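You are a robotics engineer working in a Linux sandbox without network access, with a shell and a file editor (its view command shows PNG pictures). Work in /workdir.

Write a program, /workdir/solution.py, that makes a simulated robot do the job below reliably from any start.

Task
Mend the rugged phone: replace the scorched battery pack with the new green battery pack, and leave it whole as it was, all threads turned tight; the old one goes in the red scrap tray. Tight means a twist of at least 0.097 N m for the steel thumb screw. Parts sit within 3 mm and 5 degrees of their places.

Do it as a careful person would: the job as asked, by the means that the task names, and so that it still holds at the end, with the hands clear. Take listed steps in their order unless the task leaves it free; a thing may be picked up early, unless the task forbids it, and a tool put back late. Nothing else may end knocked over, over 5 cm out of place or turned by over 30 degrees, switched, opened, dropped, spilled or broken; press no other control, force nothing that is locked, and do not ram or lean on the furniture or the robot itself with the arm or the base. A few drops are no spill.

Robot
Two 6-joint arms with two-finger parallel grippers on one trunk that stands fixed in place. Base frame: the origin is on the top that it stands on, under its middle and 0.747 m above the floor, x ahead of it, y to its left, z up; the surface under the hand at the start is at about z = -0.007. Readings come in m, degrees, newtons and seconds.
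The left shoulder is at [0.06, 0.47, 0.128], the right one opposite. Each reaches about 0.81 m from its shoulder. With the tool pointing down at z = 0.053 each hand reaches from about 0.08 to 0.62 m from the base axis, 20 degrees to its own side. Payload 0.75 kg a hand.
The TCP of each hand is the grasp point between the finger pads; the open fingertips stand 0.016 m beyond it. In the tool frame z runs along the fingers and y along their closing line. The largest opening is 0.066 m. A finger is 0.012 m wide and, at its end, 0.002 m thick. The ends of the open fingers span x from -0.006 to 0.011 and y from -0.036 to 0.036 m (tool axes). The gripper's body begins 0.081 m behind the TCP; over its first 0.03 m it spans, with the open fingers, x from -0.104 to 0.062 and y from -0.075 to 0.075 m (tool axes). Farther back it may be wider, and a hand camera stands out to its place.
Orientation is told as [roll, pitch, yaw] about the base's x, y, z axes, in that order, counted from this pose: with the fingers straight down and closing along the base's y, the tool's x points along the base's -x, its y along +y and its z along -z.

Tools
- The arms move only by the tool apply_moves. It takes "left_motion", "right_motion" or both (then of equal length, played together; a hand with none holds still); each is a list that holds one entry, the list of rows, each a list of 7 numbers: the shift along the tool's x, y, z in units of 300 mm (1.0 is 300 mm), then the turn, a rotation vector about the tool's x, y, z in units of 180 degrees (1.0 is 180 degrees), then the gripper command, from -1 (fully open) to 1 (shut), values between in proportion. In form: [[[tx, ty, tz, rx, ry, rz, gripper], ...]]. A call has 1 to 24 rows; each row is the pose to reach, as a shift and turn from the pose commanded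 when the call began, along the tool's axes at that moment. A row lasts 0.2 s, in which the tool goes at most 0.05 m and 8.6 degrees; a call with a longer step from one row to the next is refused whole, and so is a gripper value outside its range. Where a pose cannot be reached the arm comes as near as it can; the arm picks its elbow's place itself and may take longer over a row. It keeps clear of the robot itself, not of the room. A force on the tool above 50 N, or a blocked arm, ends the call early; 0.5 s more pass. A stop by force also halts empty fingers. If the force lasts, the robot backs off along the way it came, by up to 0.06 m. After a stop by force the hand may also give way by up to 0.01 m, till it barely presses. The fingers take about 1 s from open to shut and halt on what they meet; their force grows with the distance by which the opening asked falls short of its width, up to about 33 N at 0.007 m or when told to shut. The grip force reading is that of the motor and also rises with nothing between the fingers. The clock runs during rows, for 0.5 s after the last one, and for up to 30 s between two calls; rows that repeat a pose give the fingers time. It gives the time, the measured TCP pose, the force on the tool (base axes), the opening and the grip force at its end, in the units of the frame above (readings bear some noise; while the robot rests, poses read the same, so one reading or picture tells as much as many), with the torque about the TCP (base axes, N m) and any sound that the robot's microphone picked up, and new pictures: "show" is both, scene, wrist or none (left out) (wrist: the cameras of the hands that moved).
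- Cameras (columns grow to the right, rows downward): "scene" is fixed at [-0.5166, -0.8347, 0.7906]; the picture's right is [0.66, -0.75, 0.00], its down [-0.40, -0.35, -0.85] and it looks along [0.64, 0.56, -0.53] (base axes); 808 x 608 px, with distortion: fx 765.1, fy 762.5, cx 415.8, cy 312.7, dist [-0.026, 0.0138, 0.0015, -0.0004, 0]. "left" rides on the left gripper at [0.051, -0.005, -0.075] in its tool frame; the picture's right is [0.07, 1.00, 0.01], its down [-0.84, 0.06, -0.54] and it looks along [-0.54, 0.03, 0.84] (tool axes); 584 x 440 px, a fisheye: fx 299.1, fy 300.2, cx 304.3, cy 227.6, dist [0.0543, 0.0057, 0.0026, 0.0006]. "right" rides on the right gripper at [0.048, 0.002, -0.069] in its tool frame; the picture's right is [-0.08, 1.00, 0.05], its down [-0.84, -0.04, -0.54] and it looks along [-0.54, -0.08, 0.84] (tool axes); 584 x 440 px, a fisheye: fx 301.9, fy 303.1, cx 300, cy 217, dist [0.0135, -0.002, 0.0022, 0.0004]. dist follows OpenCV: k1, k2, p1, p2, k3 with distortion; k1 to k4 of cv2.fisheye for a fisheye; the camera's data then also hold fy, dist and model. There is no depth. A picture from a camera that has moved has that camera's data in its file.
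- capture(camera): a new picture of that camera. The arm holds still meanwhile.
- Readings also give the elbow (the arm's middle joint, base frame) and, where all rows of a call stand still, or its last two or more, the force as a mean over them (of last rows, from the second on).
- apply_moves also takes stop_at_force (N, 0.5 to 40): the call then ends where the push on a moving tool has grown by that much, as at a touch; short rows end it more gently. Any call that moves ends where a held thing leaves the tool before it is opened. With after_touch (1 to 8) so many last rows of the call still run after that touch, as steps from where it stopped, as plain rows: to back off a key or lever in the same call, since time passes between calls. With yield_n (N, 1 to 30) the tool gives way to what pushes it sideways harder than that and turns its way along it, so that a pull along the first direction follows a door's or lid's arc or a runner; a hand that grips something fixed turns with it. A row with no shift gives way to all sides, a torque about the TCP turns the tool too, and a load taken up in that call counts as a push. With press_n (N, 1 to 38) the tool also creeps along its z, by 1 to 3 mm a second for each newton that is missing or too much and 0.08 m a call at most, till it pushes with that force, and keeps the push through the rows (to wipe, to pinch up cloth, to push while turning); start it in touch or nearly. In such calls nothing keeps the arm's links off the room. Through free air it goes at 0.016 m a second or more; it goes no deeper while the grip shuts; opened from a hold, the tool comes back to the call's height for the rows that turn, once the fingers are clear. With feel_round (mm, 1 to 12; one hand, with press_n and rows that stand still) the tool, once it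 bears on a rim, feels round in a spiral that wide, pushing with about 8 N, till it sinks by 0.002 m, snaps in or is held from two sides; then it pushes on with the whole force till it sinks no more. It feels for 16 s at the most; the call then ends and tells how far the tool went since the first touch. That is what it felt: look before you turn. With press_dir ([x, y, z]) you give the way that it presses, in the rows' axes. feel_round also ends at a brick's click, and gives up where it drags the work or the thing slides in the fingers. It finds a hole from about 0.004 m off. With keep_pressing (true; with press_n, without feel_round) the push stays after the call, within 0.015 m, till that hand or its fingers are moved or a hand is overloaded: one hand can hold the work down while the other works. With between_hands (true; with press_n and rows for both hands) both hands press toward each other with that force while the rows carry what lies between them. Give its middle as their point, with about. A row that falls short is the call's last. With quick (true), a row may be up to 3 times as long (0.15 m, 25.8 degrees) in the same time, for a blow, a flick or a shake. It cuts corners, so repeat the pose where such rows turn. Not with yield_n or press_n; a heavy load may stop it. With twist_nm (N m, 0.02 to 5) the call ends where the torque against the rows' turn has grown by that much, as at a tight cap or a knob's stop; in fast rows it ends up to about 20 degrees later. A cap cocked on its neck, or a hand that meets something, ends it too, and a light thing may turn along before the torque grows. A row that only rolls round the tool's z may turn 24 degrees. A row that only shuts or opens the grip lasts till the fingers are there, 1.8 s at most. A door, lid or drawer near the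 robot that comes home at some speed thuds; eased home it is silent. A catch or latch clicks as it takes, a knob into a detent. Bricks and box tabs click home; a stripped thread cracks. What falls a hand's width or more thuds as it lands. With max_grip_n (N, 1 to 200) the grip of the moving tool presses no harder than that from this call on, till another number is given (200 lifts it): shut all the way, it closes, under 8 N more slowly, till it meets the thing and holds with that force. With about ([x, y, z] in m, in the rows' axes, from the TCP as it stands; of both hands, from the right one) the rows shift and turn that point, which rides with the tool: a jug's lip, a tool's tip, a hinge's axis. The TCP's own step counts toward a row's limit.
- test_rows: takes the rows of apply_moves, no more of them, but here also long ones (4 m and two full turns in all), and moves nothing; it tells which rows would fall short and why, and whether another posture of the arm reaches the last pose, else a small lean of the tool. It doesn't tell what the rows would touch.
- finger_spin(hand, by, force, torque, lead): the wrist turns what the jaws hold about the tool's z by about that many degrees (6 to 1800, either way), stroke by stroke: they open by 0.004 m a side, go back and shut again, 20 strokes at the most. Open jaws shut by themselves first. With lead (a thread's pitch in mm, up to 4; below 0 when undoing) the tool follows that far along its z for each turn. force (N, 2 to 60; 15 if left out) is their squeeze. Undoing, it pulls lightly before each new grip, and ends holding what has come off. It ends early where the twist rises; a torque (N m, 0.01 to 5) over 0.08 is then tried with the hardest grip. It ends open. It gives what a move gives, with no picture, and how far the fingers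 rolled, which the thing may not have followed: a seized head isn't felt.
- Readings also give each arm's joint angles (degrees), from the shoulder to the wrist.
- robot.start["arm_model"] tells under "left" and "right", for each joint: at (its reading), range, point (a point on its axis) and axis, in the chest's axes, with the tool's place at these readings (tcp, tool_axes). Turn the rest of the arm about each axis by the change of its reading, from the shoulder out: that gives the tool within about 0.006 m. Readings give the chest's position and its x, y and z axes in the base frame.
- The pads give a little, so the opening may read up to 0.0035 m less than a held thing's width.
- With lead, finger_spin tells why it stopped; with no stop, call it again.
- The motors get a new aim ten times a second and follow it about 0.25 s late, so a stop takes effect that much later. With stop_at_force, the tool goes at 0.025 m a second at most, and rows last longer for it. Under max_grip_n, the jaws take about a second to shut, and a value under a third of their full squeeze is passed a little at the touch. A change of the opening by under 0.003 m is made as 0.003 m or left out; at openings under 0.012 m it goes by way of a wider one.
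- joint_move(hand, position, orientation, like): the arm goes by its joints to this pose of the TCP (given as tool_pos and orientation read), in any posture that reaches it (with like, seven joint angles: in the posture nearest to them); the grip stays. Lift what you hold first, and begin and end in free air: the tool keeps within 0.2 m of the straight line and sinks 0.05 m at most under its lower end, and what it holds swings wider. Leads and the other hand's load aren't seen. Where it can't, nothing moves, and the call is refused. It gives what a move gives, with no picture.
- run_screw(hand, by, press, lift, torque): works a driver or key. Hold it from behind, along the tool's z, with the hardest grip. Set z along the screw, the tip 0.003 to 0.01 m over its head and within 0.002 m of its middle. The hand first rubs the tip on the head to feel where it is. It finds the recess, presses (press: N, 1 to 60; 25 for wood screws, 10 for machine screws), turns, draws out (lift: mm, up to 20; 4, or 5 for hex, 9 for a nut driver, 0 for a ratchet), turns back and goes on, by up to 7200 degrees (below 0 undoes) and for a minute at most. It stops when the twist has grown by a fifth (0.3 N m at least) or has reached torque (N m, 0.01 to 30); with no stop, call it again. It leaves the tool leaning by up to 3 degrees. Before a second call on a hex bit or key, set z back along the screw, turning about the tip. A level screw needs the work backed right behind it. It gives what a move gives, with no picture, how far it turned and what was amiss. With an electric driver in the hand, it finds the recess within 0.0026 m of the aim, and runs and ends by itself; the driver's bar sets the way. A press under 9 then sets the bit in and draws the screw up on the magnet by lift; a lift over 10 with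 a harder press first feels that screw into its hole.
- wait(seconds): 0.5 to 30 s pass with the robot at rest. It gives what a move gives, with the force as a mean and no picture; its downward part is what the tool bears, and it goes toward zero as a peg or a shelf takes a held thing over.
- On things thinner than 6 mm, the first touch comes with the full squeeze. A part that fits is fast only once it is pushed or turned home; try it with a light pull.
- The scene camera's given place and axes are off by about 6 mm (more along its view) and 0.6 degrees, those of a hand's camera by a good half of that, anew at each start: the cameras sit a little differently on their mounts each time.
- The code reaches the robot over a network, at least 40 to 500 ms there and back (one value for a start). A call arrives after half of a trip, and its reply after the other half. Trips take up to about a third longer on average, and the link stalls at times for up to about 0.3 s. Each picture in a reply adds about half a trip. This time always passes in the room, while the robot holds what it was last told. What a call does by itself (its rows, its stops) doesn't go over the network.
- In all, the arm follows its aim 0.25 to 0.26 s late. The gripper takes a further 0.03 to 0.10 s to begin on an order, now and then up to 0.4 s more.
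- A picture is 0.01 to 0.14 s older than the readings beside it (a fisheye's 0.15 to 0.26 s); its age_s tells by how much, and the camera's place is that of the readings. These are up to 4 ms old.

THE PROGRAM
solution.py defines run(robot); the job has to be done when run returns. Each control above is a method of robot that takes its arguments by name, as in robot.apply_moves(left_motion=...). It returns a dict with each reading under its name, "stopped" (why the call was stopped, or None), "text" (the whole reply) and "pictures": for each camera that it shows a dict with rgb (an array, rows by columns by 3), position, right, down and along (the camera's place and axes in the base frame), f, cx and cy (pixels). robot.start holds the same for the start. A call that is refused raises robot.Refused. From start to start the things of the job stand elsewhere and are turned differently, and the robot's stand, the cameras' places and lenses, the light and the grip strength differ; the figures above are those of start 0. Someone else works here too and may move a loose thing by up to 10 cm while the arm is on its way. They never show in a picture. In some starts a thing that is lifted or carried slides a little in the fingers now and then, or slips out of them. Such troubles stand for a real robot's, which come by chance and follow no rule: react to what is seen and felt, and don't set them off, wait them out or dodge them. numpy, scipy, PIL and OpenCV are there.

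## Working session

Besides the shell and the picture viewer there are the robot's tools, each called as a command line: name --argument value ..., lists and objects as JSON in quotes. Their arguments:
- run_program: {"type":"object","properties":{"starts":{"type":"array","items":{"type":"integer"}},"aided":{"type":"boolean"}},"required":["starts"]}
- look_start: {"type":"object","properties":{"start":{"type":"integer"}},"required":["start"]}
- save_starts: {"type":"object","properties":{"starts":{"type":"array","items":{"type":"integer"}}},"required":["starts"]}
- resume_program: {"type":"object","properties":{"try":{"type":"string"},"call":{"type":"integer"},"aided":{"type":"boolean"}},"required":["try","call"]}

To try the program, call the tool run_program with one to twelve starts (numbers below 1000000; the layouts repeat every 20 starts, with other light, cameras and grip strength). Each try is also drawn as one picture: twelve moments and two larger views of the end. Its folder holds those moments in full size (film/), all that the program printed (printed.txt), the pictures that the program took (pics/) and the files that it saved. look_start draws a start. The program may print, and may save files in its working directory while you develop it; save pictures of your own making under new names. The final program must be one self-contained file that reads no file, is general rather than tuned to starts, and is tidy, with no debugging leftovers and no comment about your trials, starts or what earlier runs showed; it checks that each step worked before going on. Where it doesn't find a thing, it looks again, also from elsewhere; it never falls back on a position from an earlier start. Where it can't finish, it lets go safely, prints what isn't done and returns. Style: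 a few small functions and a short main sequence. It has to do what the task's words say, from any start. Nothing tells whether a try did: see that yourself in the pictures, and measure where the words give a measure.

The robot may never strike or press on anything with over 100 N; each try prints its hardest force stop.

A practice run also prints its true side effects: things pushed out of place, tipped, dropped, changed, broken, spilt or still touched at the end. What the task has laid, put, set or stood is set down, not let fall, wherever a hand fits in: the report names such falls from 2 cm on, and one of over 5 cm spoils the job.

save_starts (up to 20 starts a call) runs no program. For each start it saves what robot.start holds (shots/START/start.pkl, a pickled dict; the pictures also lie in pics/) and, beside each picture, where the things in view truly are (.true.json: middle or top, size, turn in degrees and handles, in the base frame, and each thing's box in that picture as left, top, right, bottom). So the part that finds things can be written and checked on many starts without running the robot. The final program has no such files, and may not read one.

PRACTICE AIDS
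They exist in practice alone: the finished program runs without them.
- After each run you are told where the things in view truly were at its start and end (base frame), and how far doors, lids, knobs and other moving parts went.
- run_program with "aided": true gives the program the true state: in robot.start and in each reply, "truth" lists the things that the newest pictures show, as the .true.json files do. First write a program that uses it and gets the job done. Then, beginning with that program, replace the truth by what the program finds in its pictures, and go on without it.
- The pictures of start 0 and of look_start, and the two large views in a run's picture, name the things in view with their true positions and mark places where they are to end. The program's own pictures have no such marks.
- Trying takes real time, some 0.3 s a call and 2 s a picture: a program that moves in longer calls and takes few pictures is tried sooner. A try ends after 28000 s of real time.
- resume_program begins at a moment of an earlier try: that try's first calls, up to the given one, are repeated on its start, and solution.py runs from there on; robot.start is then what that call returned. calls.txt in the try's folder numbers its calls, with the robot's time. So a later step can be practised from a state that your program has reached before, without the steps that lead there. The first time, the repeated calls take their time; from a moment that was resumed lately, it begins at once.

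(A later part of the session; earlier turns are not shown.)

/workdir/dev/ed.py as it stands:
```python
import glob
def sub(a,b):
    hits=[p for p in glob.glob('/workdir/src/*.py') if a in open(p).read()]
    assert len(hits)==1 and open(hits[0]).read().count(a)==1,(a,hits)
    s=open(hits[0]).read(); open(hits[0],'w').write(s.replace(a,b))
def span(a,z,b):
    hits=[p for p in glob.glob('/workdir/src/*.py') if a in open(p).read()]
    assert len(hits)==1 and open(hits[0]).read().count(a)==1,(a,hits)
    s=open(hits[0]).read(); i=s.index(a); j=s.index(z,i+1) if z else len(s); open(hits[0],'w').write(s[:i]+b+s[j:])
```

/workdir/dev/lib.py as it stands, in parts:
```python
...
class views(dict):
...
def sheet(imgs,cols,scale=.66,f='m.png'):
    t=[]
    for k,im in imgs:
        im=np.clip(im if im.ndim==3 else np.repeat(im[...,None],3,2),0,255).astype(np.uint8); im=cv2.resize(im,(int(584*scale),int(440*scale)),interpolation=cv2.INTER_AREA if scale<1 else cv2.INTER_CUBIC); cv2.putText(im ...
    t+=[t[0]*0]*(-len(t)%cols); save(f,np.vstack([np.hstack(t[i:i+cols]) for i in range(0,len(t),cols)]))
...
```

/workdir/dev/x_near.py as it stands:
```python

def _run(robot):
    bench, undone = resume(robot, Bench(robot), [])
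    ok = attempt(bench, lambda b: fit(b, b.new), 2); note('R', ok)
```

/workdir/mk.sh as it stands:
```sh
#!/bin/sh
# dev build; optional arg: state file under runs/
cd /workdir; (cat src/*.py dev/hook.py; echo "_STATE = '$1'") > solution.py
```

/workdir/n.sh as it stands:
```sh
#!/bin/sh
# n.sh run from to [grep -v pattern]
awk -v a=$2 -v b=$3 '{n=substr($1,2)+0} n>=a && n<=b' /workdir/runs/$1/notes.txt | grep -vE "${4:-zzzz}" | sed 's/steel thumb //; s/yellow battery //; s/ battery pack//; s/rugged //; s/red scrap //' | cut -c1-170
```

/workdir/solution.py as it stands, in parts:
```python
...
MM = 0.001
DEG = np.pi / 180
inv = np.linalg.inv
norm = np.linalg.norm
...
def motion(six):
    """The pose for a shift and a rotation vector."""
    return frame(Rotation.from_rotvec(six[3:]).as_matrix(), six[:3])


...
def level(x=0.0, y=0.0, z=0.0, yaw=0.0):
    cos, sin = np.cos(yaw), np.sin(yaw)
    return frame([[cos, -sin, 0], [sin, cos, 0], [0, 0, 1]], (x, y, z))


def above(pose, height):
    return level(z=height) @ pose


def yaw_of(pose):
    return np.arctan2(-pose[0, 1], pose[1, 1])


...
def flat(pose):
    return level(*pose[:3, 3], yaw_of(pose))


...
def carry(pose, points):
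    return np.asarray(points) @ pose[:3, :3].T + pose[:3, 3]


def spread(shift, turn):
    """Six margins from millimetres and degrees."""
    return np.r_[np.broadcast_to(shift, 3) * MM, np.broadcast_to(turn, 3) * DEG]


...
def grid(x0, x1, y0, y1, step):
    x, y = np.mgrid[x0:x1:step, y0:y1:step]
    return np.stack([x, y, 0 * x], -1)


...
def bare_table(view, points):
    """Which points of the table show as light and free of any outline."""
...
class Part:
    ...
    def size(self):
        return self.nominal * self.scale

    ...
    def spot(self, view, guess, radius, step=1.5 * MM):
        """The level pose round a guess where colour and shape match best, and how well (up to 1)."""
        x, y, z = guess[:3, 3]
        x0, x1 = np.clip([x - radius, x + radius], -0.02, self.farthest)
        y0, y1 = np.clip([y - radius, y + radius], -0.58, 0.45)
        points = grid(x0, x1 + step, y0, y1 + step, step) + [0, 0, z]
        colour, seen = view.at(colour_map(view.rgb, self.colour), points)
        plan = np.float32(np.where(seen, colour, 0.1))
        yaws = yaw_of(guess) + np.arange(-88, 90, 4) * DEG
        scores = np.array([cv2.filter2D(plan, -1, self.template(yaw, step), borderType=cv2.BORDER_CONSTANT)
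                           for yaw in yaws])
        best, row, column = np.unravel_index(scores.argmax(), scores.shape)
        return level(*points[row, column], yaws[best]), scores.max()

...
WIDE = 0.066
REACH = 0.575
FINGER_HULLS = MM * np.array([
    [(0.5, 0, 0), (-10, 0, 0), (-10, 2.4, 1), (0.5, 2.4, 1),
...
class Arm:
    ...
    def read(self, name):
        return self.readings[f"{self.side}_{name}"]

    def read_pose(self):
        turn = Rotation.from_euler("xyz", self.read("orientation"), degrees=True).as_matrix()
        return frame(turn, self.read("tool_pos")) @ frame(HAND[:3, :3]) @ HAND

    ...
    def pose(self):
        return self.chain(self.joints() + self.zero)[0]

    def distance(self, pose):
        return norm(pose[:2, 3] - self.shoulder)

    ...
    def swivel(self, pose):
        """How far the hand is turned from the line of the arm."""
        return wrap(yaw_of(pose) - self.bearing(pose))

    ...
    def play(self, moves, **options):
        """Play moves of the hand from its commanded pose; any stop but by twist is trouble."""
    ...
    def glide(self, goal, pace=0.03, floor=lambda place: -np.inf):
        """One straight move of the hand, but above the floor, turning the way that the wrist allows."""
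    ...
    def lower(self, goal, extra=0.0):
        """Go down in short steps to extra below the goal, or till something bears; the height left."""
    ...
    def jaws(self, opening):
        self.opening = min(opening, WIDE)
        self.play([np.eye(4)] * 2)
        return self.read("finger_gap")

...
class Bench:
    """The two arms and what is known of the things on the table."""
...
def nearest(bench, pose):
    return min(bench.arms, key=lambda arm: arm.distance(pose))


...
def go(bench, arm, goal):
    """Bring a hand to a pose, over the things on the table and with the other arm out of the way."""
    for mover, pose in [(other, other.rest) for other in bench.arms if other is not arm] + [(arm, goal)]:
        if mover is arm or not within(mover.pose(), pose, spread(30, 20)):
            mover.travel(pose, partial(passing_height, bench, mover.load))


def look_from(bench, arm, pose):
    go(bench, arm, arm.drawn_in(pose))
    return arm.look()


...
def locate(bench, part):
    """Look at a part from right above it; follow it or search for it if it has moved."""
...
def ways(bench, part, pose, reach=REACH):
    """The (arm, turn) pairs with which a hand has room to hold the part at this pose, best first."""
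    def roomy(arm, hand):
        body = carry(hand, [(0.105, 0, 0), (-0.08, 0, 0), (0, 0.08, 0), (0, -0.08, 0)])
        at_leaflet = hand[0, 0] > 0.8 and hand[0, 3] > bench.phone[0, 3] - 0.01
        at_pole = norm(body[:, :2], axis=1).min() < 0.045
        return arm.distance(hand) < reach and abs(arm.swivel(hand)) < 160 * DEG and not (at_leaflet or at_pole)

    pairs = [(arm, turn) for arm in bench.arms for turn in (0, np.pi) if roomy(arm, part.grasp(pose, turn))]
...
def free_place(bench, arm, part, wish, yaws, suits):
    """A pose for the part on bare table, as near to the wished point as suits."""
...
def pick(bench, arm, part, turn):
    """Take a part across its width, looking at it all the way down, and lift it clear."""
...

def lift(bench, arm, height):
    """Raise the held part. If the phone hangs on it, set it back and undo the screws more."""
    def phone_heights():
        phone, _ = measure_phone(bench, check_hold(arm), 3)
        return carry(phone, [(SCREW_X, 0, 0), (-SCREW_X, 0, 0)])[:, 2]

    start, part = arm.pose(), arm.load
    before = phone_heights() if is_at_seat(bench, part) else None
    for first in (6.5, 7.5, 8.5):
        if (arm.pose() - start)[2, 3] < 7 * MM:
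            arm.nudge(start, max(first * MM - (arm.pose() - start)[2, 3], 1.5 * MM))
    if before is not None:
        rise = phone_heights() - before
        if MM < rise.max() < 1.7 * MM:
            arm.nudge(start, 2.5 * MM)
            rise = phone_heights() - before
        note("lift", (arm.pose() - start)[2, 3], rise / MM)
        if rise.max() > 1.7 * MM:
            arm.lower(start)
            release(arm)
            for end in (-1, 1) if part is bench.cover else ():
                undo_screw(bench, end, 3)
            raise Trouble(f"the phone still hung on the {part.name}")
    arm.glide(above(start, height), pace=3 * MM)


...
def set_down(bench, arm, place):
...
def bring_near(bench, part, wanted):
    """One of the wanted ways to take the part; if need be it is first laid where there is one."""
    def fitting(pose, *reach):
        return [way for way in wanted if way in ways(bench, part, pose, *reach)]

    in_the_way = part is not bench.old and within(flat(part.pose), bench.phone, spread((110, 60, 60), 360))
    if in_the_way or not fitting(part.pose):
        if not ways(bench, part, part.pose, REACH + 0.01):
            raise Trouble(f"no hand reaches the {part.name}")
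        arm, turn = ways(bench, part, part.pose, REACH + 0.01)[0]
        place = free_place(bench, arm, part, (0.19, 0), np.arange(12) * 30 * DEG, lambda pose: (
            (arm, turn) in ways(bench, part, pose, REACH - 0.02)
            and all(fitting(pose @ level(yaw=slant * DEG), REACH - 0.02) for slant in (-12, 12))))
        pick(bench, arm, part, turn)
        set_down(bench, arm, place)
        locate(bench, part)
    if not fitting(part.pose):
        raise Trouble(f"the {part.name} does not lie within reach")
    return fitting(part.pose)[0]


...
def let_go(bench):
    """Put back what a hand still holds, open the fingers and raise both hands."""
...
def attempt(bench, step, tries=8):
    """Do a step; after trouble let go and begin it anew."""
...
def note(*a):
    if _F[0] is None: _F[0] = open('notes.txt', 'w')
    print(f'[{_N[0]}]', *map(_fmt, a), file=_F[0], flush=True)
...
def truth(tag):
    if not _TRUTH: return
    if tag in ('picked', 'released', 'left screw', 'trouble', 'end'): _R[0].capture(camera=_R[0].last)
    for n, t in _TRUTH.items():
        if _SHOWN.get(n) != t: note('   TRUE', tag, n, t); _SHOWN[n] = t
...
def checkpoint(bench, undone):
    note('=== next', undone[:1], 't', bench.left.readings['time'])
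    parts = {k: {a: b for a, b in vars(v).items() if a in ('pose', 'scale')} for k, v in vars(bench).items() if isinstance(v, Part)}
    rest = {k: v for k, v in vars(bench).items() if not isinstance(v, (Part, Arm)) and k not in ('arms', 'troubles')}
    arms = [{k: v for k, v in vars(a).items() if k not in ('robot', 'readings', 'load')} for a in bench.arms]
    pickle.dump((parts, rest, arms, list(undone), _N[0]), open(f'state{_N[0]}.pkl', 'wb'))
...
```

resume_program --try "065_start1019" --call 804 --aided true

```text
start 1019: the program ran to its end; ended at 1087 s after 113 calls; force stops 0; side effects: none; picture: runs/069_start1019/film.png
truly, at the start (base frame, m): new green battery pack middle [0.151, 0.276, -0.003], turned -132.0 degrees; yellow battery cover middle [0.258, 0.01, 0.02], turned -88.0 degrees; steel thumb screw middle [0.256, 0.067, 0.022], turned -88.0 degrees; steel thumb screw middle [0.26, -0.047, 0.022], turned -88.0 degrees; red scrap tray top [0.239, -0.223, -0.006], turned -99.0 degrees; leaflet middle [0.458, 0.075, 0.125], turned -94.0 degrees; red scrap tray middle [0.239, -0.223, 0.005], turned -99.0 degrees; rugged phone middle [0.257, 0.023, 0.006], turned -88.0 degrees
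truly, at the end (base frame, m): new green battery pack middle [0.175, 0.359, -0.003], turned -129.0 degrees; yellow battery cover middle [0.139, 0.038, -0.004], turned -87.0 degrees; steel thumb screw middle [0.135, 0.096, 0.004], turned 146.0 degrees; steel thumb screw middle [0.141, -0.017, 0.004], turned 160.0 degrees; scorched battery pack middle [0.24, -0.22, 0.0], turned -97.0 degrees; red scrap tray top [0.239, -0.222, -0.006], turned -99.0 degrees; red scrap tray middle [0.239, -0.222, 0.005], turned -99.0 degrees; screenless blue phone middle [0.166, 0.61, 0.011], turned -70.0 degrees; ribbed parts rest middle [0.21, 0.626, -0.001], turned -70.0 degrees; new white screen middle [0.249, 0.64, 0.008], turned -70.0 degrees; leaflet middle [0.458, 0.075, 0.125], turned -94.0 degrees; rugged phone middle [0.258, 0.023, 0.006], turned -88.0 degrees
```

```bash
cd /workdir && cut -c1-600 runs/069_start1019/notes.txt | head -60
```

```text
[364] lean 0 0.007
[364]     0  109/ 42  132/132  132/ 42  109/132  109/ 42       --  132/ 42  147/ 42
[364]    30   87/ 42  117/132  117/ 42   94/132   87/117       --  117/ 42  132/ 42
[364]    60   72/ 42  102/132  102/ 42   79/132       --  102/132  102/ 42  124/ 42
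[364]    90   57/ 42   94/132   87/ 42       --   57/ 42   87/132   87/ 42  117/ 42
[364] lean 0 0.075
[364]     0   72/ 42  102/132   94/ 42   79/132   64/ 42       --   94/ 42  124/ 42
[364]    30   49/ 42   87/132   87/ 42   72/132   42/117       --   87/ 42  117/ 42
[364]    60   49/ 42   79/132   72/ 42   64/132       --   79/132   72/ 42  109/ 42
[364]    90   57/ 42   79/132   64/ 42       --   49/ 42   79/132   57/ 42  117/ 42
[364] lean 30 0.012
[364]     0   87/ 42  109/132  102/ 42   79/132   94/ 42       --  102/ 42   72/ 42
[364]    30   64/ 42   94/132   94/ 42   72/132   72/ 79       --   87/ 42   64/ 42
[364]    60   42/ 42   79/132   79/ 42   57/132       --   no/132   72/ 42   49/ 42
[364]    90   42/ 42   64/132   no/ 42       --   42/ 42   64/132   57/ 42   42/ 42
[364] lean 30 0.075
[364]     0   42/ 42   87/132   87/ 42   64/132   57/ 42       --   79/ 42   57/ 42
[364]    30   42/ 42   72/132   72/ 42   57/132   42/ 79       --   72/ 42   49/ 42
[364]    60   42/ 42   49/132   57/ 42   42/132       --   57/132   57/ 42   42/ 42
[364]    90   42/ 42   42/132   42/ 42       --   42/ 42   42/132   42/ 42   42/ 42
```

```bash
cd /workdir && python - <<'E'
exec(open('/workdir/dev/ed.py').read())
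sub('''REACH = 0.575
''','''NEAR, REACH = 0.19, 0.575  # from the shoulder, for an upright hand at the table
TRUNK = np.array([0.035, 0])
''')
sub('''        body = carry(hand, [(0.105, 0, 0), (-0.08, 0, 0), (0, 0.08, 0), (0, -0.08, 0)])
''','')
sub('''        at_pole = norm(body[:, :2], axis=1).min() < 0.045
        return arm.distance(hand) < reach and abs(arm.swivel(hand)) < 160 * DEG and not (at_leaflet or at_pole)
''','''        at_trunk = norm(carry(hand, (0.02, 0, 0))[:2] - TRUNK) < 0.103
        in_reach = NEAR < arm.distance(hand) < reach and abs(arm.swivel(hand)) < 160 * DEG
        return in_reach and not (at_leaflet or at_trunk)
''')
sub('''def lift(bench, arm, height):''','''def slide_out(bench, part):
    """With the fingertips of a leaning hand on its top, slide a part to where there is room to take it."""
    arm, point = nearest(bench, part.pose), part.pose[:2, 3]
    place = free_place(bench, arm, part, point, [yaw_of(part.pose)], lambda pose: all(
        ways(bench, part, pose @ level(x, y)) for x in (-0.015, 0.015) for y in (-0.015, 0.015)))
    away = point - (TRUNK if norm(point - TRUNK) < 0.15 else arm.shoulder)
    lean = motion(np.sign(0.3 - norm(away)) * spread((8, 0, 0), (0, 30, 0)))
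    touch = level(*part.pose[:3, 3], np.arctan2(*away[::-1])) @ lean
    arm.jaws(0.02)
    go(bench, arm, above(touch, 0.015))
    arm.lower(touch, 3 * MM)
    shift = np.r_[place[:2, 3] - point, 0] @ arm.read_pose()[:3, :3]
    arm.play([level(*shift * np.clip(row / 18, 0, 1)) for row in range(-3, 21)], press_n=5)
    note("slid", arm.pose(), arm.read("contact_force"))
    arm.glide(above(arm.pose(), 0.04), pace=8 * MM)
    arm.jaws(WIDE)
    truth("released")


def lift(bench, arm, height):''')
sub('''    in_the_way = part is not''','''    if not ways(bench, part, part.pose, REACH + 0.01):
        slide_out(bench, part)
        locate(bench, part)
    in_the_way = part is not''')
sub("[x - radius, x + radius], -0.02,","[x - radius, x + radius], -0.05,")
E
./mk.sh 066_start1019/state364.pkl && cat dev/x_near.py >> solution.py
```

```text
(no output)
```

resume_program --try "065_start1019" --call 804 --aided true

```text
start 1019: the program ran to its end; ended at 1173 s after 79 calls; force stops 0; side effects: none; picture: runs/070_start1019/film.png
truly, at the start (base frame, m): new green battery pack middle [0.151, 0.276, -0.003], turned -132.0 degrees; yellow battery cover middle [0.258, 0.01, 0.02], turned -88.0 degrees; steel thumb screw middle [0.256, 0.067, 0.022], turned -88.0 degrees; steel thumb screw middle [0.26, -0.047, 0.022], turned -88.0 degrees; red scrap tray top [0.239, -0.223, -0.006], turned -99.0 degrees; leaflet middle [0.458, 0.075, 0.125], turned -94.0 degrees; red scrap tray middle [0.239, -0.223, 0.005], turned -99.0 degrees; rugged phone middle [0.257, 0.023, 0.006], turned -88.0 degrees
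truly, at the end (base frame, m): new green battery pack middle [0.258, 0.011, 0.016], turned -88.0 degrees; yellow battery cover middle [0.139, 0.038, -0.004], turned -87.0 degrees; steel thumb screw middle [0.135, 0.096, 0.004], turned 146.0 degrees; steel thumb screw middle [0.141, -0.017, 0.004], turned 160.0 degrees; scorched battery pack middle [0.24, -0.22, 0.0], turned -97.0 degrees; red scrap tray top [0.239, -0.222, -0.006], turned -99.0 degrees; rugged phone middle [0.258, 0.023, 0.006], turned -88.0 degrees; leaflet middle [0.458, 0.075, 0.125], turned -94.0 degrees; red scrap tray middle [0.239, -0.222, 0.005], turned -99.0 degrees
```

```bash
cd /workdir && ./n.sh 070_start1019 0 9999 'ink|hold|aim' | cut -c1-220 | head -60
```

```text
[366] see new pack <181.4 359.5 1.7|-0.2 -0.1 50.7> score 0.5504 share 1
[368] see new pack <180.6 361.0 1.5|0.9 -0.3 50.8> score 0.8586 share 1
[374] place new pack <136.0 269.0 2.3|0.0 0.0 50.8> 0
[378]   lower <-3.7 0.1 6.1|0.0 -0.1 -0.1> [0.5, 1.2, 2.5]
[379]   lower <-0.8 -0.0 2.8|0.0 -0.1 -0.1> [1.0, -0.1, 3.0]
[380]   lower <-0.3 -0.1 1.9|0.0 -0.1 -0.1> [2.2, -0.9, 14.8]
[381] slid <144.1 270.7 4.1|0.6 31.1 -41.6> [1.3, 8.6, 10.3]
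[384]    TRUE released new green [(0.13, 0.274, -0.003, -118.0, 0)]
[384]    TRUE released cover [(0.139, 0.038, -0.004, -87.0, 0)]
[384]    TRUE released screw [(0.135, 0.096, 0.004, 146.0, 0), (0.141, -0.017, 0.004, 160.0, 0)]
[384]    TRUE released scorched [(0.24, -0.22, 0.0, -97.0, 0)]
[384]    TRUE released tray [(0.239, -0.222, 0.005, -99.0, 0)]
[384]    TRUE released phone [(0.258, 0.023, 0.006, -88.0, 0)]
[388] see new pack <135.0 276.4 0.7|0.1 -0.3 61.5> score 0.7991 share 1
[390] see new pack <136.0 275.0 2.1|0.0 -0.2 61.4> score 0.8569 share 1
[393] phone <262.7 10.4 13.2|-0.2 0.2 91.4> 0.9437
[395] phone <261.9 10.5 13.9|-0.3 0.3 91.4> 0.9262
[397] phone <262.2 10.3 13.7|-0.2 0.2 91.4> 0.928
[402] see new pack <135.3 274.6 2.0|0.2 0.5 61.3> score 0.857 share 0.9911
[404] see new pack <134.8 274.2 1.8|-0.2 0.5 61.2> score 0.8455 share 1
[406] see new pack <134.6 274.0 2.0|-0.1 0.5 61.2> score 0.8398 share 1
[407]   lower <-0.2 0.6 4.5|-0.2 -0.0 0.1> [0.9, -1.2, 3.4]
[408]   lower <0.5 -0.5 -0.1|-0.5 -0.3 -0.1> [0.5, -0.8, 3.2]
[409] see new pack <134.5 274.1 1.8|-0.0 0.4 61.2> score 0.8449 share 1
[409] grasp <0.5 -0.4 0.0|-0.5 -0.3 -0.0>
[413]    TRUE picked new green [(0.128, 0.274, 0.015, -118.0, 0)]
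[417] see new pack <261.5 11.2 36.3|-0.7 0.4 91.7> score 0.7949 share 0.967
[420] see new pack <262.6 10.5 30.7|-0.0 0.3 91.5> score 0.8034 share 0.989
[422] see new pack <261.3 10.3 28.7|0.3 0.5 91.2> score 0.7986 share 1
[424] see new pack <261.2 10.4 28.4|0.2 0.5 91.2> score 0.7939 share 1
[426] see new pack <263.3 10.9 27.3|-0.4 0.4 91.2> score 0.8013 share 1
[428] see new pack <261.2 10.3 27.3|0.2 0.5 91.5> score 0.7948 share 0.989
[430] see new pack <262.1 11.6 25.7|-0.1 0.0 91.4> score 0.8116 share 1
[430] rim -1.024 1
[430]    TRUE lowered new green [(0.259, 0.012, 0.02, -88.0, 0)]
[431] see new pack <262.1 11.6 25.7|-0.1 0.1 91.4> score 0.8117 share 1
[432]   lower <-0.2 0.4 1.5|-0.0 0.2 -0.2> [0.5, 1.1, 0.9]
[433]   lower <-0.2 0.4 0.3|-0.0 0.2 -0.2> [0.0, 0.3, 0.9]
[438]    TRUE released new green [(0.258, 0.011, 0.016, -88.0, 0)]
[441] see new pack <262.6 12.2 22.2|0.8 0.4 91.5> score 0.8685 share 1
[441] phone <262.8 10.6 12.6|-0.2 0.0 91.6> 0.9797
[441] seated? <1.6 0.1 0.9|1.0 0.3 -0.0>
[441] R True
```

```bash
cd /workdir && cat > dev/x_shove.py <<'E'

def print(*a, **k):
    if k: __import__('builtins').print(*a, **k)
def _shove(bench, rng):
    part = bench.new; locate(bench, part); arm = nearest(bench, part.pose); point = part.pose[:2, 3].copy(); start = flat(part.pose)
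    vs = [look_from(bench, arm, level(point[0] + dx, min(point[1] + 0.08 * arm.sign, 0.33), 0.19, -90 * DEG * arm.sign)) for dx in (0.04, 0)]
    foot = grid(-part.size[0] / 2, part.size[0] / 2, -part.size[1] / 2, part.size[1] / 2, 3 * MM)
    def clutter(pose):
        pts = carry(pose, foot); pts[..., 2] = bench.table
        own = np.all(abs(carry(inv(start), pts)[..., :2]) < part.size[:2] / 2 + 0.012, -1)
        return 1 - (np.any([bare_table(v, pts) for v in vs], 0) | own).mean()
    cands = []
    for _ in range(60):
        a, r = rng.uniform(0, 2 * np.pi), rng.uniform(0.06, 0.1); s = r * np.array([np.cos(a), np.sin(a)])
        if all(clutter(level(*s * k) @ start) < 0.02 for k in (0.5, 1)):
            cands.append((len(ways(bench, part, level(*s) @ start, REACH + 0.01)) > 0, clutter(level(*s * 1.15) @ start) < 0.04, rng.uniform(), s))
    if not cands: return note('R nowhere')
    s = min(cands[:rng.choice([3, 8, 30])], key=lambda c: c[:3])[3]; end = point + s
    away = end - (TRUNK if norm(end - TRUNK) < 0.15 else arm.shoulder)
    touch = level(*part.pose[:3, 3], np.arctan2(*away[::-1])) @ motion(np.sign(0.3 - norm(away)) * spread((8, 0, 0), (0, 30, 0)))
    arm.jaws(0.02); go(bench, arm, above(touch, 0.015)); arm.lower(touch, 3 * MM)
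    shift = np.r_[s, 0] @ arm.read_pose()[:3, :3]
    arm.play([level(*shift * np.clip(row / 18, 0, 1)) for row in range(-3, 21)], press_n=5)
    arm.glide(above(arm.pose(), 0.05), pace=8 * MM); arm.jaws(WIDE)
    note('R shove', point * 1000, end * 1000, len(ways(bench, part, level(*s) @ start, REACH + 0.01)))
    go(bench, arm, above(start, 0.1) if abs(arm.swivel(start)) < 1.6 else above(start @ level(yaw=np.pi), 0.1))
    truth('released')
def _run(robot):
    bench = Bench(robot); attempt(bench, find_things); part = bench.new
    checkpoint(bench, [])
    rng = np.random.default_rng(int(abs(bench.left.eye[0, 3]) * 1e9))
    locate(bench, part); home = flat(part.pose)
    def fetch(bench):
        locate(bench, part)
        arm, turn = bring_near(bench, part, [(a, t) for a in bench.arms for t in (0, np.pi) if a.distance(home) < REACH])
        pick(bench, arm, part, turn)
        spots = [p for p in (level(*home[:2, 3], bench.table + part.size[2], y) for y in rng.uniform(0, 6.28, 30)) if (arm, turn) in ways(bench, part, p)]
        set_down(bench, arm, spots[0])
    for cycle in range(6):
        try: _shove(bench, rng)
        except bench.troubles as t: note('R shove failed', t); let_go(bench)
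        ok = attempt(bench, fetch, 5); note('R cycle', cycle, ok)
        if not ok: return
E
./mk.sh && cat dev/x_shove.py >> solution.py
```

```text
(no output)
```

run_program --starts '[1111,1119,1117,1115,1103,1118,1109,1104]' --aided true

```text
start 1111: the program ran to its end; ended at 752 s after 455 calls; force stops 0; side effects: none; picture: runs/071_start1111/film.png
truly, at the start (base frame, m): new green battery pack middle [0.056, 0.266, 0.005], turned -137.0 degrees; yellow battery cover middle [0.243, -0.006, 0.027], turned -95.0 degrees; steel thumb screw middle [0.247, 0.047, 0.03], turned -95.0 degrees; steel thumb screw middle [0.238, -0.06, 0.03], turned -136.0 degrees; red scrap tray top [0.209, -0.239, 0.003], turned -85.0 degrees; leaflet middle [0.46, 0.022, 0.136], turned -93.0 degrees; rugged phone middle [0.244, 0.006, 0.014], turned -95.0 degrees; red scrap tray middle [0.209, -0.239, 0.014], turned -85.0 degrees; screenless blue phone middle [0.32, 0.541, 0.02], turned -54.0 degrees
truly, at the end (base frame, m): new green battery pack middle [0.059, 0.266, 0.005], turned -131.0 degrees; yellow battery cover middle [0.243, -0.006, 0.027], turned -95.0 degrees; steel thumb screw middle [0.247, 0.047, 0.03], turned -95.0 degrees; steel thumb screw middle [0.238, -0.06, 0.03], turned -136.0 degrees; red scrap tray top [0.209, -0.239, 0.003], turned -85.0 degrees; red scrap tray middle [0.209, -0.239, 0.014], turned -85.0 degrees; rugged phone middle [0.244, 0.006, 0.014], turned -95.0 degrees; screenless blue phone middle [0.32, 0.541, 0.02], turned -54.0 degrees; ribbed parts rest middle [0.36, 0.57, 0.008], turned -54.0 degrees

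start 1119: the program ran to its end; ended at 894 s after 491 calls; force stops 0; side effects: none; picture: runs/071_start1119/film.png
truly, at the start (base frame, m): new green battery pack middle [0.151, 0.276, -0.003], turned -132.0 degrees; yellow battery cover middle [0.258, 0.01, 0.02], turned -88.0 degrees; steel thumb screw middle [0.256, 0.067, 0.022], turned -88.0 degrees; steel thumb screw middle [0.26, -0.047, 0.022], turned -88.0 degrees; red scrap tray top [0.239, -0.223, -0.006], turned -99.0 degrees; leaflet middle [0.458, 0.075, 0.125], turned -94.0 degrees; rugged phone middle [0.257, 0.023, 0.006], turned -88.0 degrees; red scrap tray middle [0.239, -0.223, 0.005], turned -99.0 degrees
truly, at the end (base frame, m): new green battery pack middle [0.154, 0.275, -0.003], turned 80.0 degrees; yellow battery cover middle [0.258, 0.01, 0.02], turned -88.0 degrees; steel thumb screw middle [0.256, 0.067, 0.022], turned -88.0 degrees; steel thumb screw middle [0.26, -0.047, 0.022], turned -88.0 degrees; red scrap tray top [0.239, -0.223, -0.006], turned -99.0 degrees; red scrap tray middle [0.239, -0.223, 0.005], turned -99.0 degrees; rugged phone middle [0.257, 0.023, 0.006], turned -88.0 degrees; screenless blue phone middle [0.166, 0.61, 0.011], turned -70.0 degrees; leaflet middle [0.458, 0.075, 0.125], turned -94.0 degrees; ribbed parts rest middle [0.21, 0.626, -0.001], turned -70.0 degrees; new white screen middle [0.249, 0.64, 0.008], turned -70.0 degrees

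start 1117: the program ran to its end; ended at 985 s after 509 calls; force stops 0; side effects: none; picture: runs/071_start1117/film.png
truly, at the start (base frame, m): new green battery pack middle [0.14, 0.258, 0.0], turned 109.0 degrees; yellow battery cover middle [0.24, 0.003, 0.02], turned -89.0 degrees; steel thumb screw middle [0.239, 0.052, 0.022], turned -89.0 degrees; steel thumb screw middle [0.241, -0.046, 0.023], turned -135.0 degrees; red scrap tray top [0.237, -0.225, -0.002], turned -94.0 degrees; leaflet middle [0.413, 0.011, 0.122], turned -87.0 degrees; rugged phone middle [0.24, 0.014, 0.008], turned -89.0 degrees; red scrap tray middle [0.237, -0.225, 0.008], turned -94.0 degrees
truly, at the end (base frame, m): new green battery pack middle [0.141, 0.258, 0.0], turned 61.0 degrees; yellow battery cover middle [0.24, 0.003, 0.02], turned -89.0 degrees; steel thumb screw middle [0.239, 0.052, 0.022], turned -89.0 degrees; steel thumb screw middle [0.241, -0.046, 0.023], turned -135.0 degrees; red scrap tray top [0.237, -0.225, -0.002], turned -94.0 degrees; red scrap tray middle [0.237, -0.225, 0.008], turned -94.0 degrees; rugged phone middle [0.24, 0.014, 0.008], turned -89.0 degrees; new white screen middle [0.295, 0.55, 0.014], turned -126.0 degrees; ribbed parts rest middle [0.256, 0.579, 0.003], turned -126.0 degrees; screenless blue phone middle [0.212, 0.611, 0.016], turned -126.0 degrees; leaflet middle [0.413, 0.011, 0.122], turned -87.0 degrees

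start 1115: the program ran to its end; ended at 891 s after 469 calls; force stops 0; side effects: none; picture: runs/071_start1115/film.png
truly, at the start (base frame, m): new green battery pack middle [0.133, 0.108, 0.002], turned 122.0 degrees; yellow battery cover middle [0.362, 0.046, 0.023], turned -96.0 degrees; steel thumb screw middle [0.367, 0.095, 0.026], turned 125.0 degrees; steel thumb screw middle [0.357, -0.004, 0.026], turned 175.0 degrees; red scrap tray top [0.324, -0.187, 0.001], turned -83.0 degrees; red scrap tray middle [0.324, -0.187, 0.011], turned -83.0 degrees; rugged phone middle [0.363, 0.057, 0.011], turned -96.0 degrees; leaflet middle [0.58, 0.044, 0.13], turned -91.0 degrees
truly, at the end (base frame, m): new green battery pack middle [0.134, 0.106, 0.002], turned -8.0 degrees; yellow battery cover middle [0.362, 0.046, 0.023], turned -96.0 degrees; steel thumb screw middle [0.367, 0.095, 0.026], turned 125.0 degrees; steel thumb screw middle [0.357, -0.004, 0.026], turned 175.0 degrees; red scrap tray top [0.324, -0.187, 0.001], turned -83.0 degrees; rugged phone middle [0.363, 0.057, 0.011], turned -96.0 degrees; red scrap tray middle [0.324, -0.187, 0.011], turned -83.0 degrees; leaflet middle [0.58, 0.044, 0.13], turned -91.0 degrees

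start 1103: the program ran to its end; ended at 708 s after 395 calls; force stops 0; side effects: none; picture: runs/071_start1103/film.png
truly, at the start (base frame, m): new green battery pack middle [0.368, 0.026, 0.003], turned 19.0 degrees; yellow battery cover middle [0.301, -0.12, 0.024], turned -93.0 degrees; steel thumb screw middle [0.304, -0.068, 0.028], turned -10.0 degrees; steel thumb screw middle [0.299, -0.171, 0.027], turned 38.0 degrees; red scrap tray top [0.254, -0.348, 0.001], turned -100.0 degrees; rugged phone middle [0.302, -0.108, 0.012], turned -93.0 degrees; leaflet middle [0.541, -0.051, 0.139], turned -94.0 degrees; red scrap tray middle [0.254, -0.348, 0.012], turned -100.0 degrees
truly, at the end (base frame, m): new green battery pack middle [0.407, 0.062, 0.003], turned 45.0 degrees; yellow battery cover middle [0.301, -0.12, 0.024], turned -93.0 degrees; steel thumb screw middle [0.304, -0.068, 0.028], turned -10.0 degrees; steel thumb screw middle [0.299, -0.171, 0.027], turned 38.0 degrees; red scrap tray top [0.254, -0.348, 0.001], turned -100.0 degrees; screenless blue phone middle [0.315, 0.48, 0.021], turned -69.0 degrees; red scrap tray middle [0.254, -0.348, 0.012], turned -100.0 degrees; ribbed parts rest middle [0.362, 0.498, 0.007], turned -69.0 degrees; new white screen middle [0.403, 0.514, 0.018], turned -69.0 degrees; red press pad middle [0.19, 0.636, 0.002], turned -143.0 degrees; rugged phone middle [0.302, -0.108, 0.012], turned -93.0 degrees

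start 1118: the program crashed; ended at 578 s after 317 calls; force stops 0; side effects: mend pack is still touched; picture: runs/071_start1118/film.png
truly, at the start (base frame, m): new green battery pack middle [0.158, 0.016, 0.0], turned 128.0 degrees; yellow battery cover middle [0.258, -0.087, 0.022], turned -93.0 degrees; steel thumb screw middle [0.261, -0.033, 0.026], turned 72.0 degrees; steel thumb screw middle [0.255, -0.141, 0.025], turned -93.0 degrees; red scrap tray top [0.215, -0.316, -0.002], turned -104.0 degrees; leaflet middle [0.449, -0.02, 0.136], turned -92.0 degrees; rugged phone middle [0.259, -0.075, 0.009], turned -93.0 degrees; red scrap tray middle [0.215, -0.316, 0.008], turned -104.0 degrees
truly, at the end (base frame, m): new green battery pack middle [0.111, -0.044, 0.0], turned 119.0 degrees; yellow battery cover middle [0.258, -0.087, 0.022], turned -93.0 degrees; steel thumb screw middle [0.261, -0.033, 0.026], turned 72.0 degrees; steel thumb screw middle [0.255, -0.141, 0.025], turned -93.0 degrees; red scrap tray top [0.215, -0.316, -0.002], turned -104.0 degrees; rugged phone middle [0.259, -0.075, 0.009], turned -93.0 degrees; red scrap tray middle [0.215, -0.316, 0.008], turned -104.0 degrees; leaflet middle [0.449, -0.02, 0.136], turned -92.0 degrees
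Traceback (most recent call last):
  File "solution.py", line 1365, in _run
    try: _shove(bench, rng)
         ~~~~~~^^^^^^^^^^^^
  File "solution.py", line 1349, in _shove
    arm.glide(above(arm.pose(), 0.05), pace=8 * MM); arm.jaws(WIDE)
    ~~~~~~~~~^^^^^^^^^^^^^^^^^^^^^^^^^^^^^^^^^^^^^^
  File "solution.py", line 543, in glide
    raise Trouble(f"the {self.side} hand does not reach {goal[:3, 3].round(3)}")
<run_path>.Trouble: the left hand does not reach [ 0.11 -0.05  0.06]

During handling of the above exception, another exception occurred:

Traceback (most recent call last):
  File "solution.py", line 1317, in run
    try: _run(spy); truth('end')
         ~~~~^^^^^
  File "solution.py", line 1366, in _run
    except bench.troubles as t: note('R shove failed', t); let_go(bench)
                                                           ~~~~~~^^^^^^^
  File "solution.py", line 1048, in let_go
    arm.glide(above(arm.pose(), bench.table + 0.075 - arm.pose()[2, 3]), pace=6 * MM)
    ~~~~~~~~~^^^^^^^^^^^^^^^^^^^^^^^^^^^^^^^^^^^^^^^^^^^^^^^^^^^^^^^^^^^^^^^^^^^^^^^^
  File "solution.py", line 543, in glide
    raise Trouble(f"the {self.side} hand does not reach {goal[:3, 3].round(3)}")
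<run_path>.Trouble: the left hand does not reach [ 0.11 -0.05  0.07]

start 1109: the program ran to its end; ended at 563 s after 380 calls; force stops 0; side effects: none; picture: runs/071_start1109/film.png
truly, at the start (base frame, m): new green battery pack middle [0.223, 0.171, 0.003], turned 99.0 degrees; yellow battery cover middle [0.358, 0.06, 0.023], turned -83.0 degrees; steel thumb screw middle [0.353, 0.109, 0.025], turned -83.0 degrees; steel thumb screw middle [0.364, 0.011, 0.027], turned -34.0 degrees; red scrap tray top [0.382, -0.156, 0.001], turned -83.0 degrees; red scrap tray middle [0.382, -0.156, 0.011], turned -83.0 degrees; rugged phone middle [0.357, 0.071, 0.011], turned -83.0 degrees; leaflet middle [0.544, 0.212, 0.135], turned -73.0 degrees
truly, at the end (base frame, m): new green battery pack middle [0.224, 0.172, 0.003], turned -129.0 degrees; yellow battery cover middle [0.358, 0.06, 0.023], turned -83.0 degrees; steel thumb screw middle [0.353, 0.109, 0.025], turned -83.0 degrees; steel thumb screw middle [0.364, 0.011, 0.027], turned -34.0 degrees; red scrap tray top [0.382, -0.156, 0.001], turned -83.0 degrees; rugged phone middle [0.357, 0.071, 0.011], turned -83.0 degrees; leaflet middle [0.544, 0.212, 0.135], turned -73.0 degrees; red scrap tray middle [0.382, -0.156, 0.011], turned -83.0 degrees; ribbed parts rest middle [0.278, 0.608, 0.006], turned -74.0 degrees

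start 1104: the program ran to its end; ended at 610 s after 373 calls; force stops 0; side effects: none; picture: runs/071_start1104/film.png
truly, at the start (base frame, m): new green battery pack middle [0.173, 0.112, 0.003], turned 85.0 degrees; yellow battery cover middle [0.332, -0.151, 0.023], turned -91.0 degrees; steel thumb screw middle [0.333, -0.101, 0.026], turned -86.0 degrees; steel thumb screw middle [0.331, -0.201, 0.026], turned -91.0 degrees; red scrap tray top [0.294, -0.381, 0.001], turned -73.0 degrees; rugged phone middle [0.332, -0.139, 0.011], turned -91.0 degrees; red scrap tray middle [0.294, -0.381, 0.012], turned -73.0 degrees; leaflet middle [0.575, -0.083, 0.135], turned -90.0 degrees
truly, at the end (base frame, m): new green battery pack middle [0.175, 0.112, 0.003], turned -5.0 degrees; yellow battery cover middle [0.332, -0.151, 0.023], turned -91.0 degrees; steel thumb screw middle [0.333, -0.101, 0.026], turned -86.0 degrees; steel thumb screw middle [0.331, -0.201, 0.026], turned -91.0 degrees; red scrap tray top [0.294, -0.381, 0.001], turned -73.0 degrees; red scrap tray middle [0.294, -0.381, 0.012], turned -73.0 degrees; rugged phone middle [0.332, -0.139, 0.011], turned -91.0 degrees; screenless blue phone middle [0.358, 0.413, 0.019], turned -84.0 degrees; ribbed parts rest middle [0.412, 0.418, 0.006], turned -84.0 degrees; new white screen middle [0.46, 0.423, 0.016], turned -84.0 degrees; leaflet middle [0.575, -0.083, 0.135], turned -90.0 degrees
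```

```bash
cd /workdir && for d in runs/071_*; do echo "== $d"; grep -E "\] (R |TROUBLE|slid|CRASH)" $d/notes.txt | grep -v "cycle . True" | cut -c1-130; echo "TEXT: $(grep -c TEXT $d/notes.txt)"; done
```

```text
== runs/071_start1103
[49] R nowhere
[100] R shove [370.17  24.61] [413.1  95.6] 2
[146] R nowhere
[198] R shove [369.6   20.14] [407.83  71.83] 2
[237] TROUBLE the new pack is nowhere to be seen
[276] TROUBLE the new pack is nowhere to be seen
[315] TROUBLE the new pack is nowhere to be seen
[354] TROUBLE the new pack is nowhere to be seen
[393] TROUBLE the new pack is nowhere to be seen
[394] R cycle 3 False
TEXT: 0
== runs/071_start1104
[58] R shove [174.74 115.59] [233.83 130.37] 2
[111] R shove [175.75 113.85] [110.7  177.76] 2
[166] R shove [173.35 116.04] [110.03  50.81] 0
[222] R shove [174.91 115.39] [143.41  41.98] 2
[278] R shove [173.92 114.12] [138.22  41.07] 2
[334] R shove [174.16 116.31] [112.05  43.62] 0
TEXT: 0
== runs/071_start1109
[68] R shove [222.97 176.03] [142.67 187.28] 1
[118] R shove [224.39 173.88] [263.24  95.74] 1
[174] R shove [223.61 172.69] [229.91 263.54] 2
[228] R shove [222.64 173.33] [223.54 269.4 ] 2
[288] R shove [225.72 175.95] [215.05 270.07] 2
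[342] R shove [223.57 175.06] [163.92 182.75] 2
TEXT: 0
== runs/071_start1111
[59] R shove [ 64.72 267.12] [154.83 283.38] 2
[116] R shove [ 65.64 265.06] [157.31 272.37] 1
[168] R shove [ 66.92 265.71] [132.11 318.58] 0
[189] slid <187.1 244.2 12.5|0.2 32.0 -65.4> [-5.2, 7.6, 11.4]
[242] R shove [ 66.02 266.66] [115.51 310.  ] 0
[262] slid <124.6 210.1 12.4|0.2 32.0 -71.9> [-0.8, 8.6, 11.7]
[315] R shove [ 65.8 265.8] [  1.7 325.8] 0
[336] slid <75.1 245.7 12.6|-0.0 30.9 -110.7> [-1.4, 6.4, 9.6]
[392] R shove [ 67.81 265.34] [ 74.9  332.18] 0
[414] slid <72.9 245.6 12.6|-0.1 32.1 -85.0> [0.2, 8.3, 12.6]
TEXT: 2
== runs/071_start1115
[70] R shove [136.27 108.08] [89.56 30.84] 0
[93] slid <165.7 69.9 8.7|-1.4 30.9 31.7> [-1.2, -3.8, 9.7]
[150] R shove [140.73 104.09] [98.88 48.65] 0
[209] R shove [140.51 105.31] [119.32   8.39] 0
[264] R shove [139.44 105.95] [202.64 103.14] 2
[325] R shove [140.2  104.78] [92.24 45.26] 0
[348] slid <156.6 -4.1 8.4|-0.1 30.5 36.1> [-4.4, 7.1, 8.6]
[407] R shove [138.9  106.97] [95.01 41.28] 0
[429] slid <168.8 82.5 8.6|-0.8 30.6 33.4> [-0.9, -5.0, 10.1]
TEXT: 0
== runs/071_start1117
[65] R shove [142.05 254.5 ] [173.96 318.47] 0
[121] R shove [141.59 254.42] [ 97.99 324.2 ] 0
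[141] slid <83.4 244.0 5.4|-0.1 31.8 -75.8> [0.5, 8.5, 13.7]
[197] R shove [143.12 255.88] [111.13 322.51] 0
[217] slid <106.6 233.3 5.5|-0.2 32.1 -70.3> [0.4, 9.3, 12.0]
[274] R shove [142.64 252.69] [160.29 337.37] 0
[295] slid <112.2 261.8 5.4|-0.2 31.7 -53.3> [1.4, 7.9, 9.1]
[362] R shove [143.51 253.09] [ 93.56 336.55] 0
[385] slid <109.8 256.5 5.4|-0.7 32.4 -75.6> [-0.8, 9.8, 12.7]
[449] R shove [142.66 253.42] [148.69 319.03] 0
[470] slid <140.2 238.1 5.7|0.0 32.2 -60.7> [-0.1, 9.2, 12.0]
TEXT: 3
== runs/071_start1118
[60] R shove [154.31  15.13] [ 98.99 -12.31] 0
[83] slid <150.3 66.3 7.3|0.1 30.3 -7.4> [-4.1, -11.6, 7.8]
[147] R shove [153.6   13.66] [80.95 62.95] 0
[173] slid <144.8 116.9 7.6|-0.5 30.7 47.3> [0.2, -6.2, 10.8]
[239] R shove [154.29  17.38] [85.18 45.17] 0
[262] slid <117.3 130.7 7.2|-0.1 30.7 39.2> [0.1, -6.8, 10.3]
[317] R shove failed the left hand does not reach [ 0.11 -0.05  0.06]
[317] CRASH Traceback (most recent call last):
TEXT: 0
== runs/071_start1119
[63] R shove [156.96 276.7 ] [ 85.38 311.42] 0
[84] slid <145.4 241.8 4.5|-0.4 31.4 -80.1> [-4.2, 6.1, 12.4]
[139] R shove [157.41 274.96] [200.13 342.16] 2
[195] R shove [157.6  276.57] [ 89.35 320.24] 0
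[217] slid <98.4 235.5 4.8|-0.2 31.8 -76.8> [-0.4, 7.8, 10.0]
[274] R shove [158.67 277.02] [ 92.59 302.51] 0
[295] slid <161.9 246.4 4.3|-0.8 31.5 -78.7> [-4.9, 5.3, 9.3]
[351] R shove [161.35 277.85] [ 96.75 317.12] 0
[372] slid <157.5 246.1 4.2|-0.1 31.4 -75.4> [-5.1, 6.9, 8.8]
[429] R shove [157.81 276.15] [117.79 332.14] 0
[450] slid <175.3 258.8 4.2|-0.1 31.2 -65.0> [-4.6, 5.5, 9.0]
TEXT: 8
```

```bash
cd /workdir && ./n.sh 071_start1103 198 237 | cut -c1-150 | head -30; grep -h TEXT runs/071_*/notes.txt | cut -c1-200; python - <<'E'
exec(open('dev/lib.py').read())
V=views('071_start1103'); ks=[k for k in V if 198<k<=237][:9]; sheet([(n,V[n].rgb) for n in ks],3,.66)
E
```

```text
[198] R shove [369.6   20.14] [407.83  71.83] 2
[202]    TRUE released new green [(0.407, 0.062, 0.003, 45.0, 0)]
[204] see new pack <367.6 22.2 11.6|2.9 -5.0 -135.0> score 0.4847 share 0.2232
[206] see new pack <391.1 38.7 1.3|-2.5 10.4 -80.6> score 0.5861 share 0.2667
[208] see new pack <386.5 63.5 8.9|0.0 0.0 -149.9> score 0.1973 share 1
[210] see new pack <389.4 56.8 10.8|-1.4 5.0 -91.6> score 0.6741 share 0.3393
[212] see new pack <390.2 55.1 7.1|-0.8 1.6 -92.1> score 0.5924 share 0.1518
[215] see new pack <388.9 53.7 11.7|0.1 0.7 -95.1> score 0.6582 share 0.2411
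[217] see new pack <388.1 62.1 10.2|-0.4 -0.2 -95.3> score 0.2604 share 0.2034
[219] see new pack <389.6 48.0 12.3|1.1 0.3 -95.0> score 0.6742 share 0.2946
[221] see new pack <377.5 47.0 8.9|0.0 0.0 150.1> score 0.2392 share 1
[224] see new pack <391.5 62.4 11.4|-0.6 2.0 -91.5> score 0.6529 share 0.3036
[226] see new pack <385.0 414.5 8.9|0.0 0.0 -89.9> score 0.05888 share 1
[229] see new pack <386.5 47.0 8.9|0.0 0.0 -89.9> score 0.1512 share 1
[231] see new pack <10.0 -100.0 8.9|0.0 0.0 166.1> score 0.05259 share 1
[234] see new pack <388.9 62.1 10.2|0.4 3.6 -93.0> score 0.6901 share 0.3839
[237] see new pack <390.0 47.4 10.0|1.9 -2.5 -93.1> score 0.6722 share 0.3214
[237] TROUBLE the new pack is nowhere to be seen
[188] TEXT [] F 27.71
[449] TEXT [] F 35.36
[340] TEXT [] F 31.84
[384] TEXT [] F 29.75
[503] TEXT [] F 29.78
[83] TEXT [] F 26.46
[172] TEXT [] F 30.89
[294] TEXT [] F 22.92
[328] TEXT [] F 30.18
[371] TEXT [] F 24.87
[406] TEXT [] F 30.13
[426] TEXT [] F 22.02
[485] TEXT [] F 29.1
```

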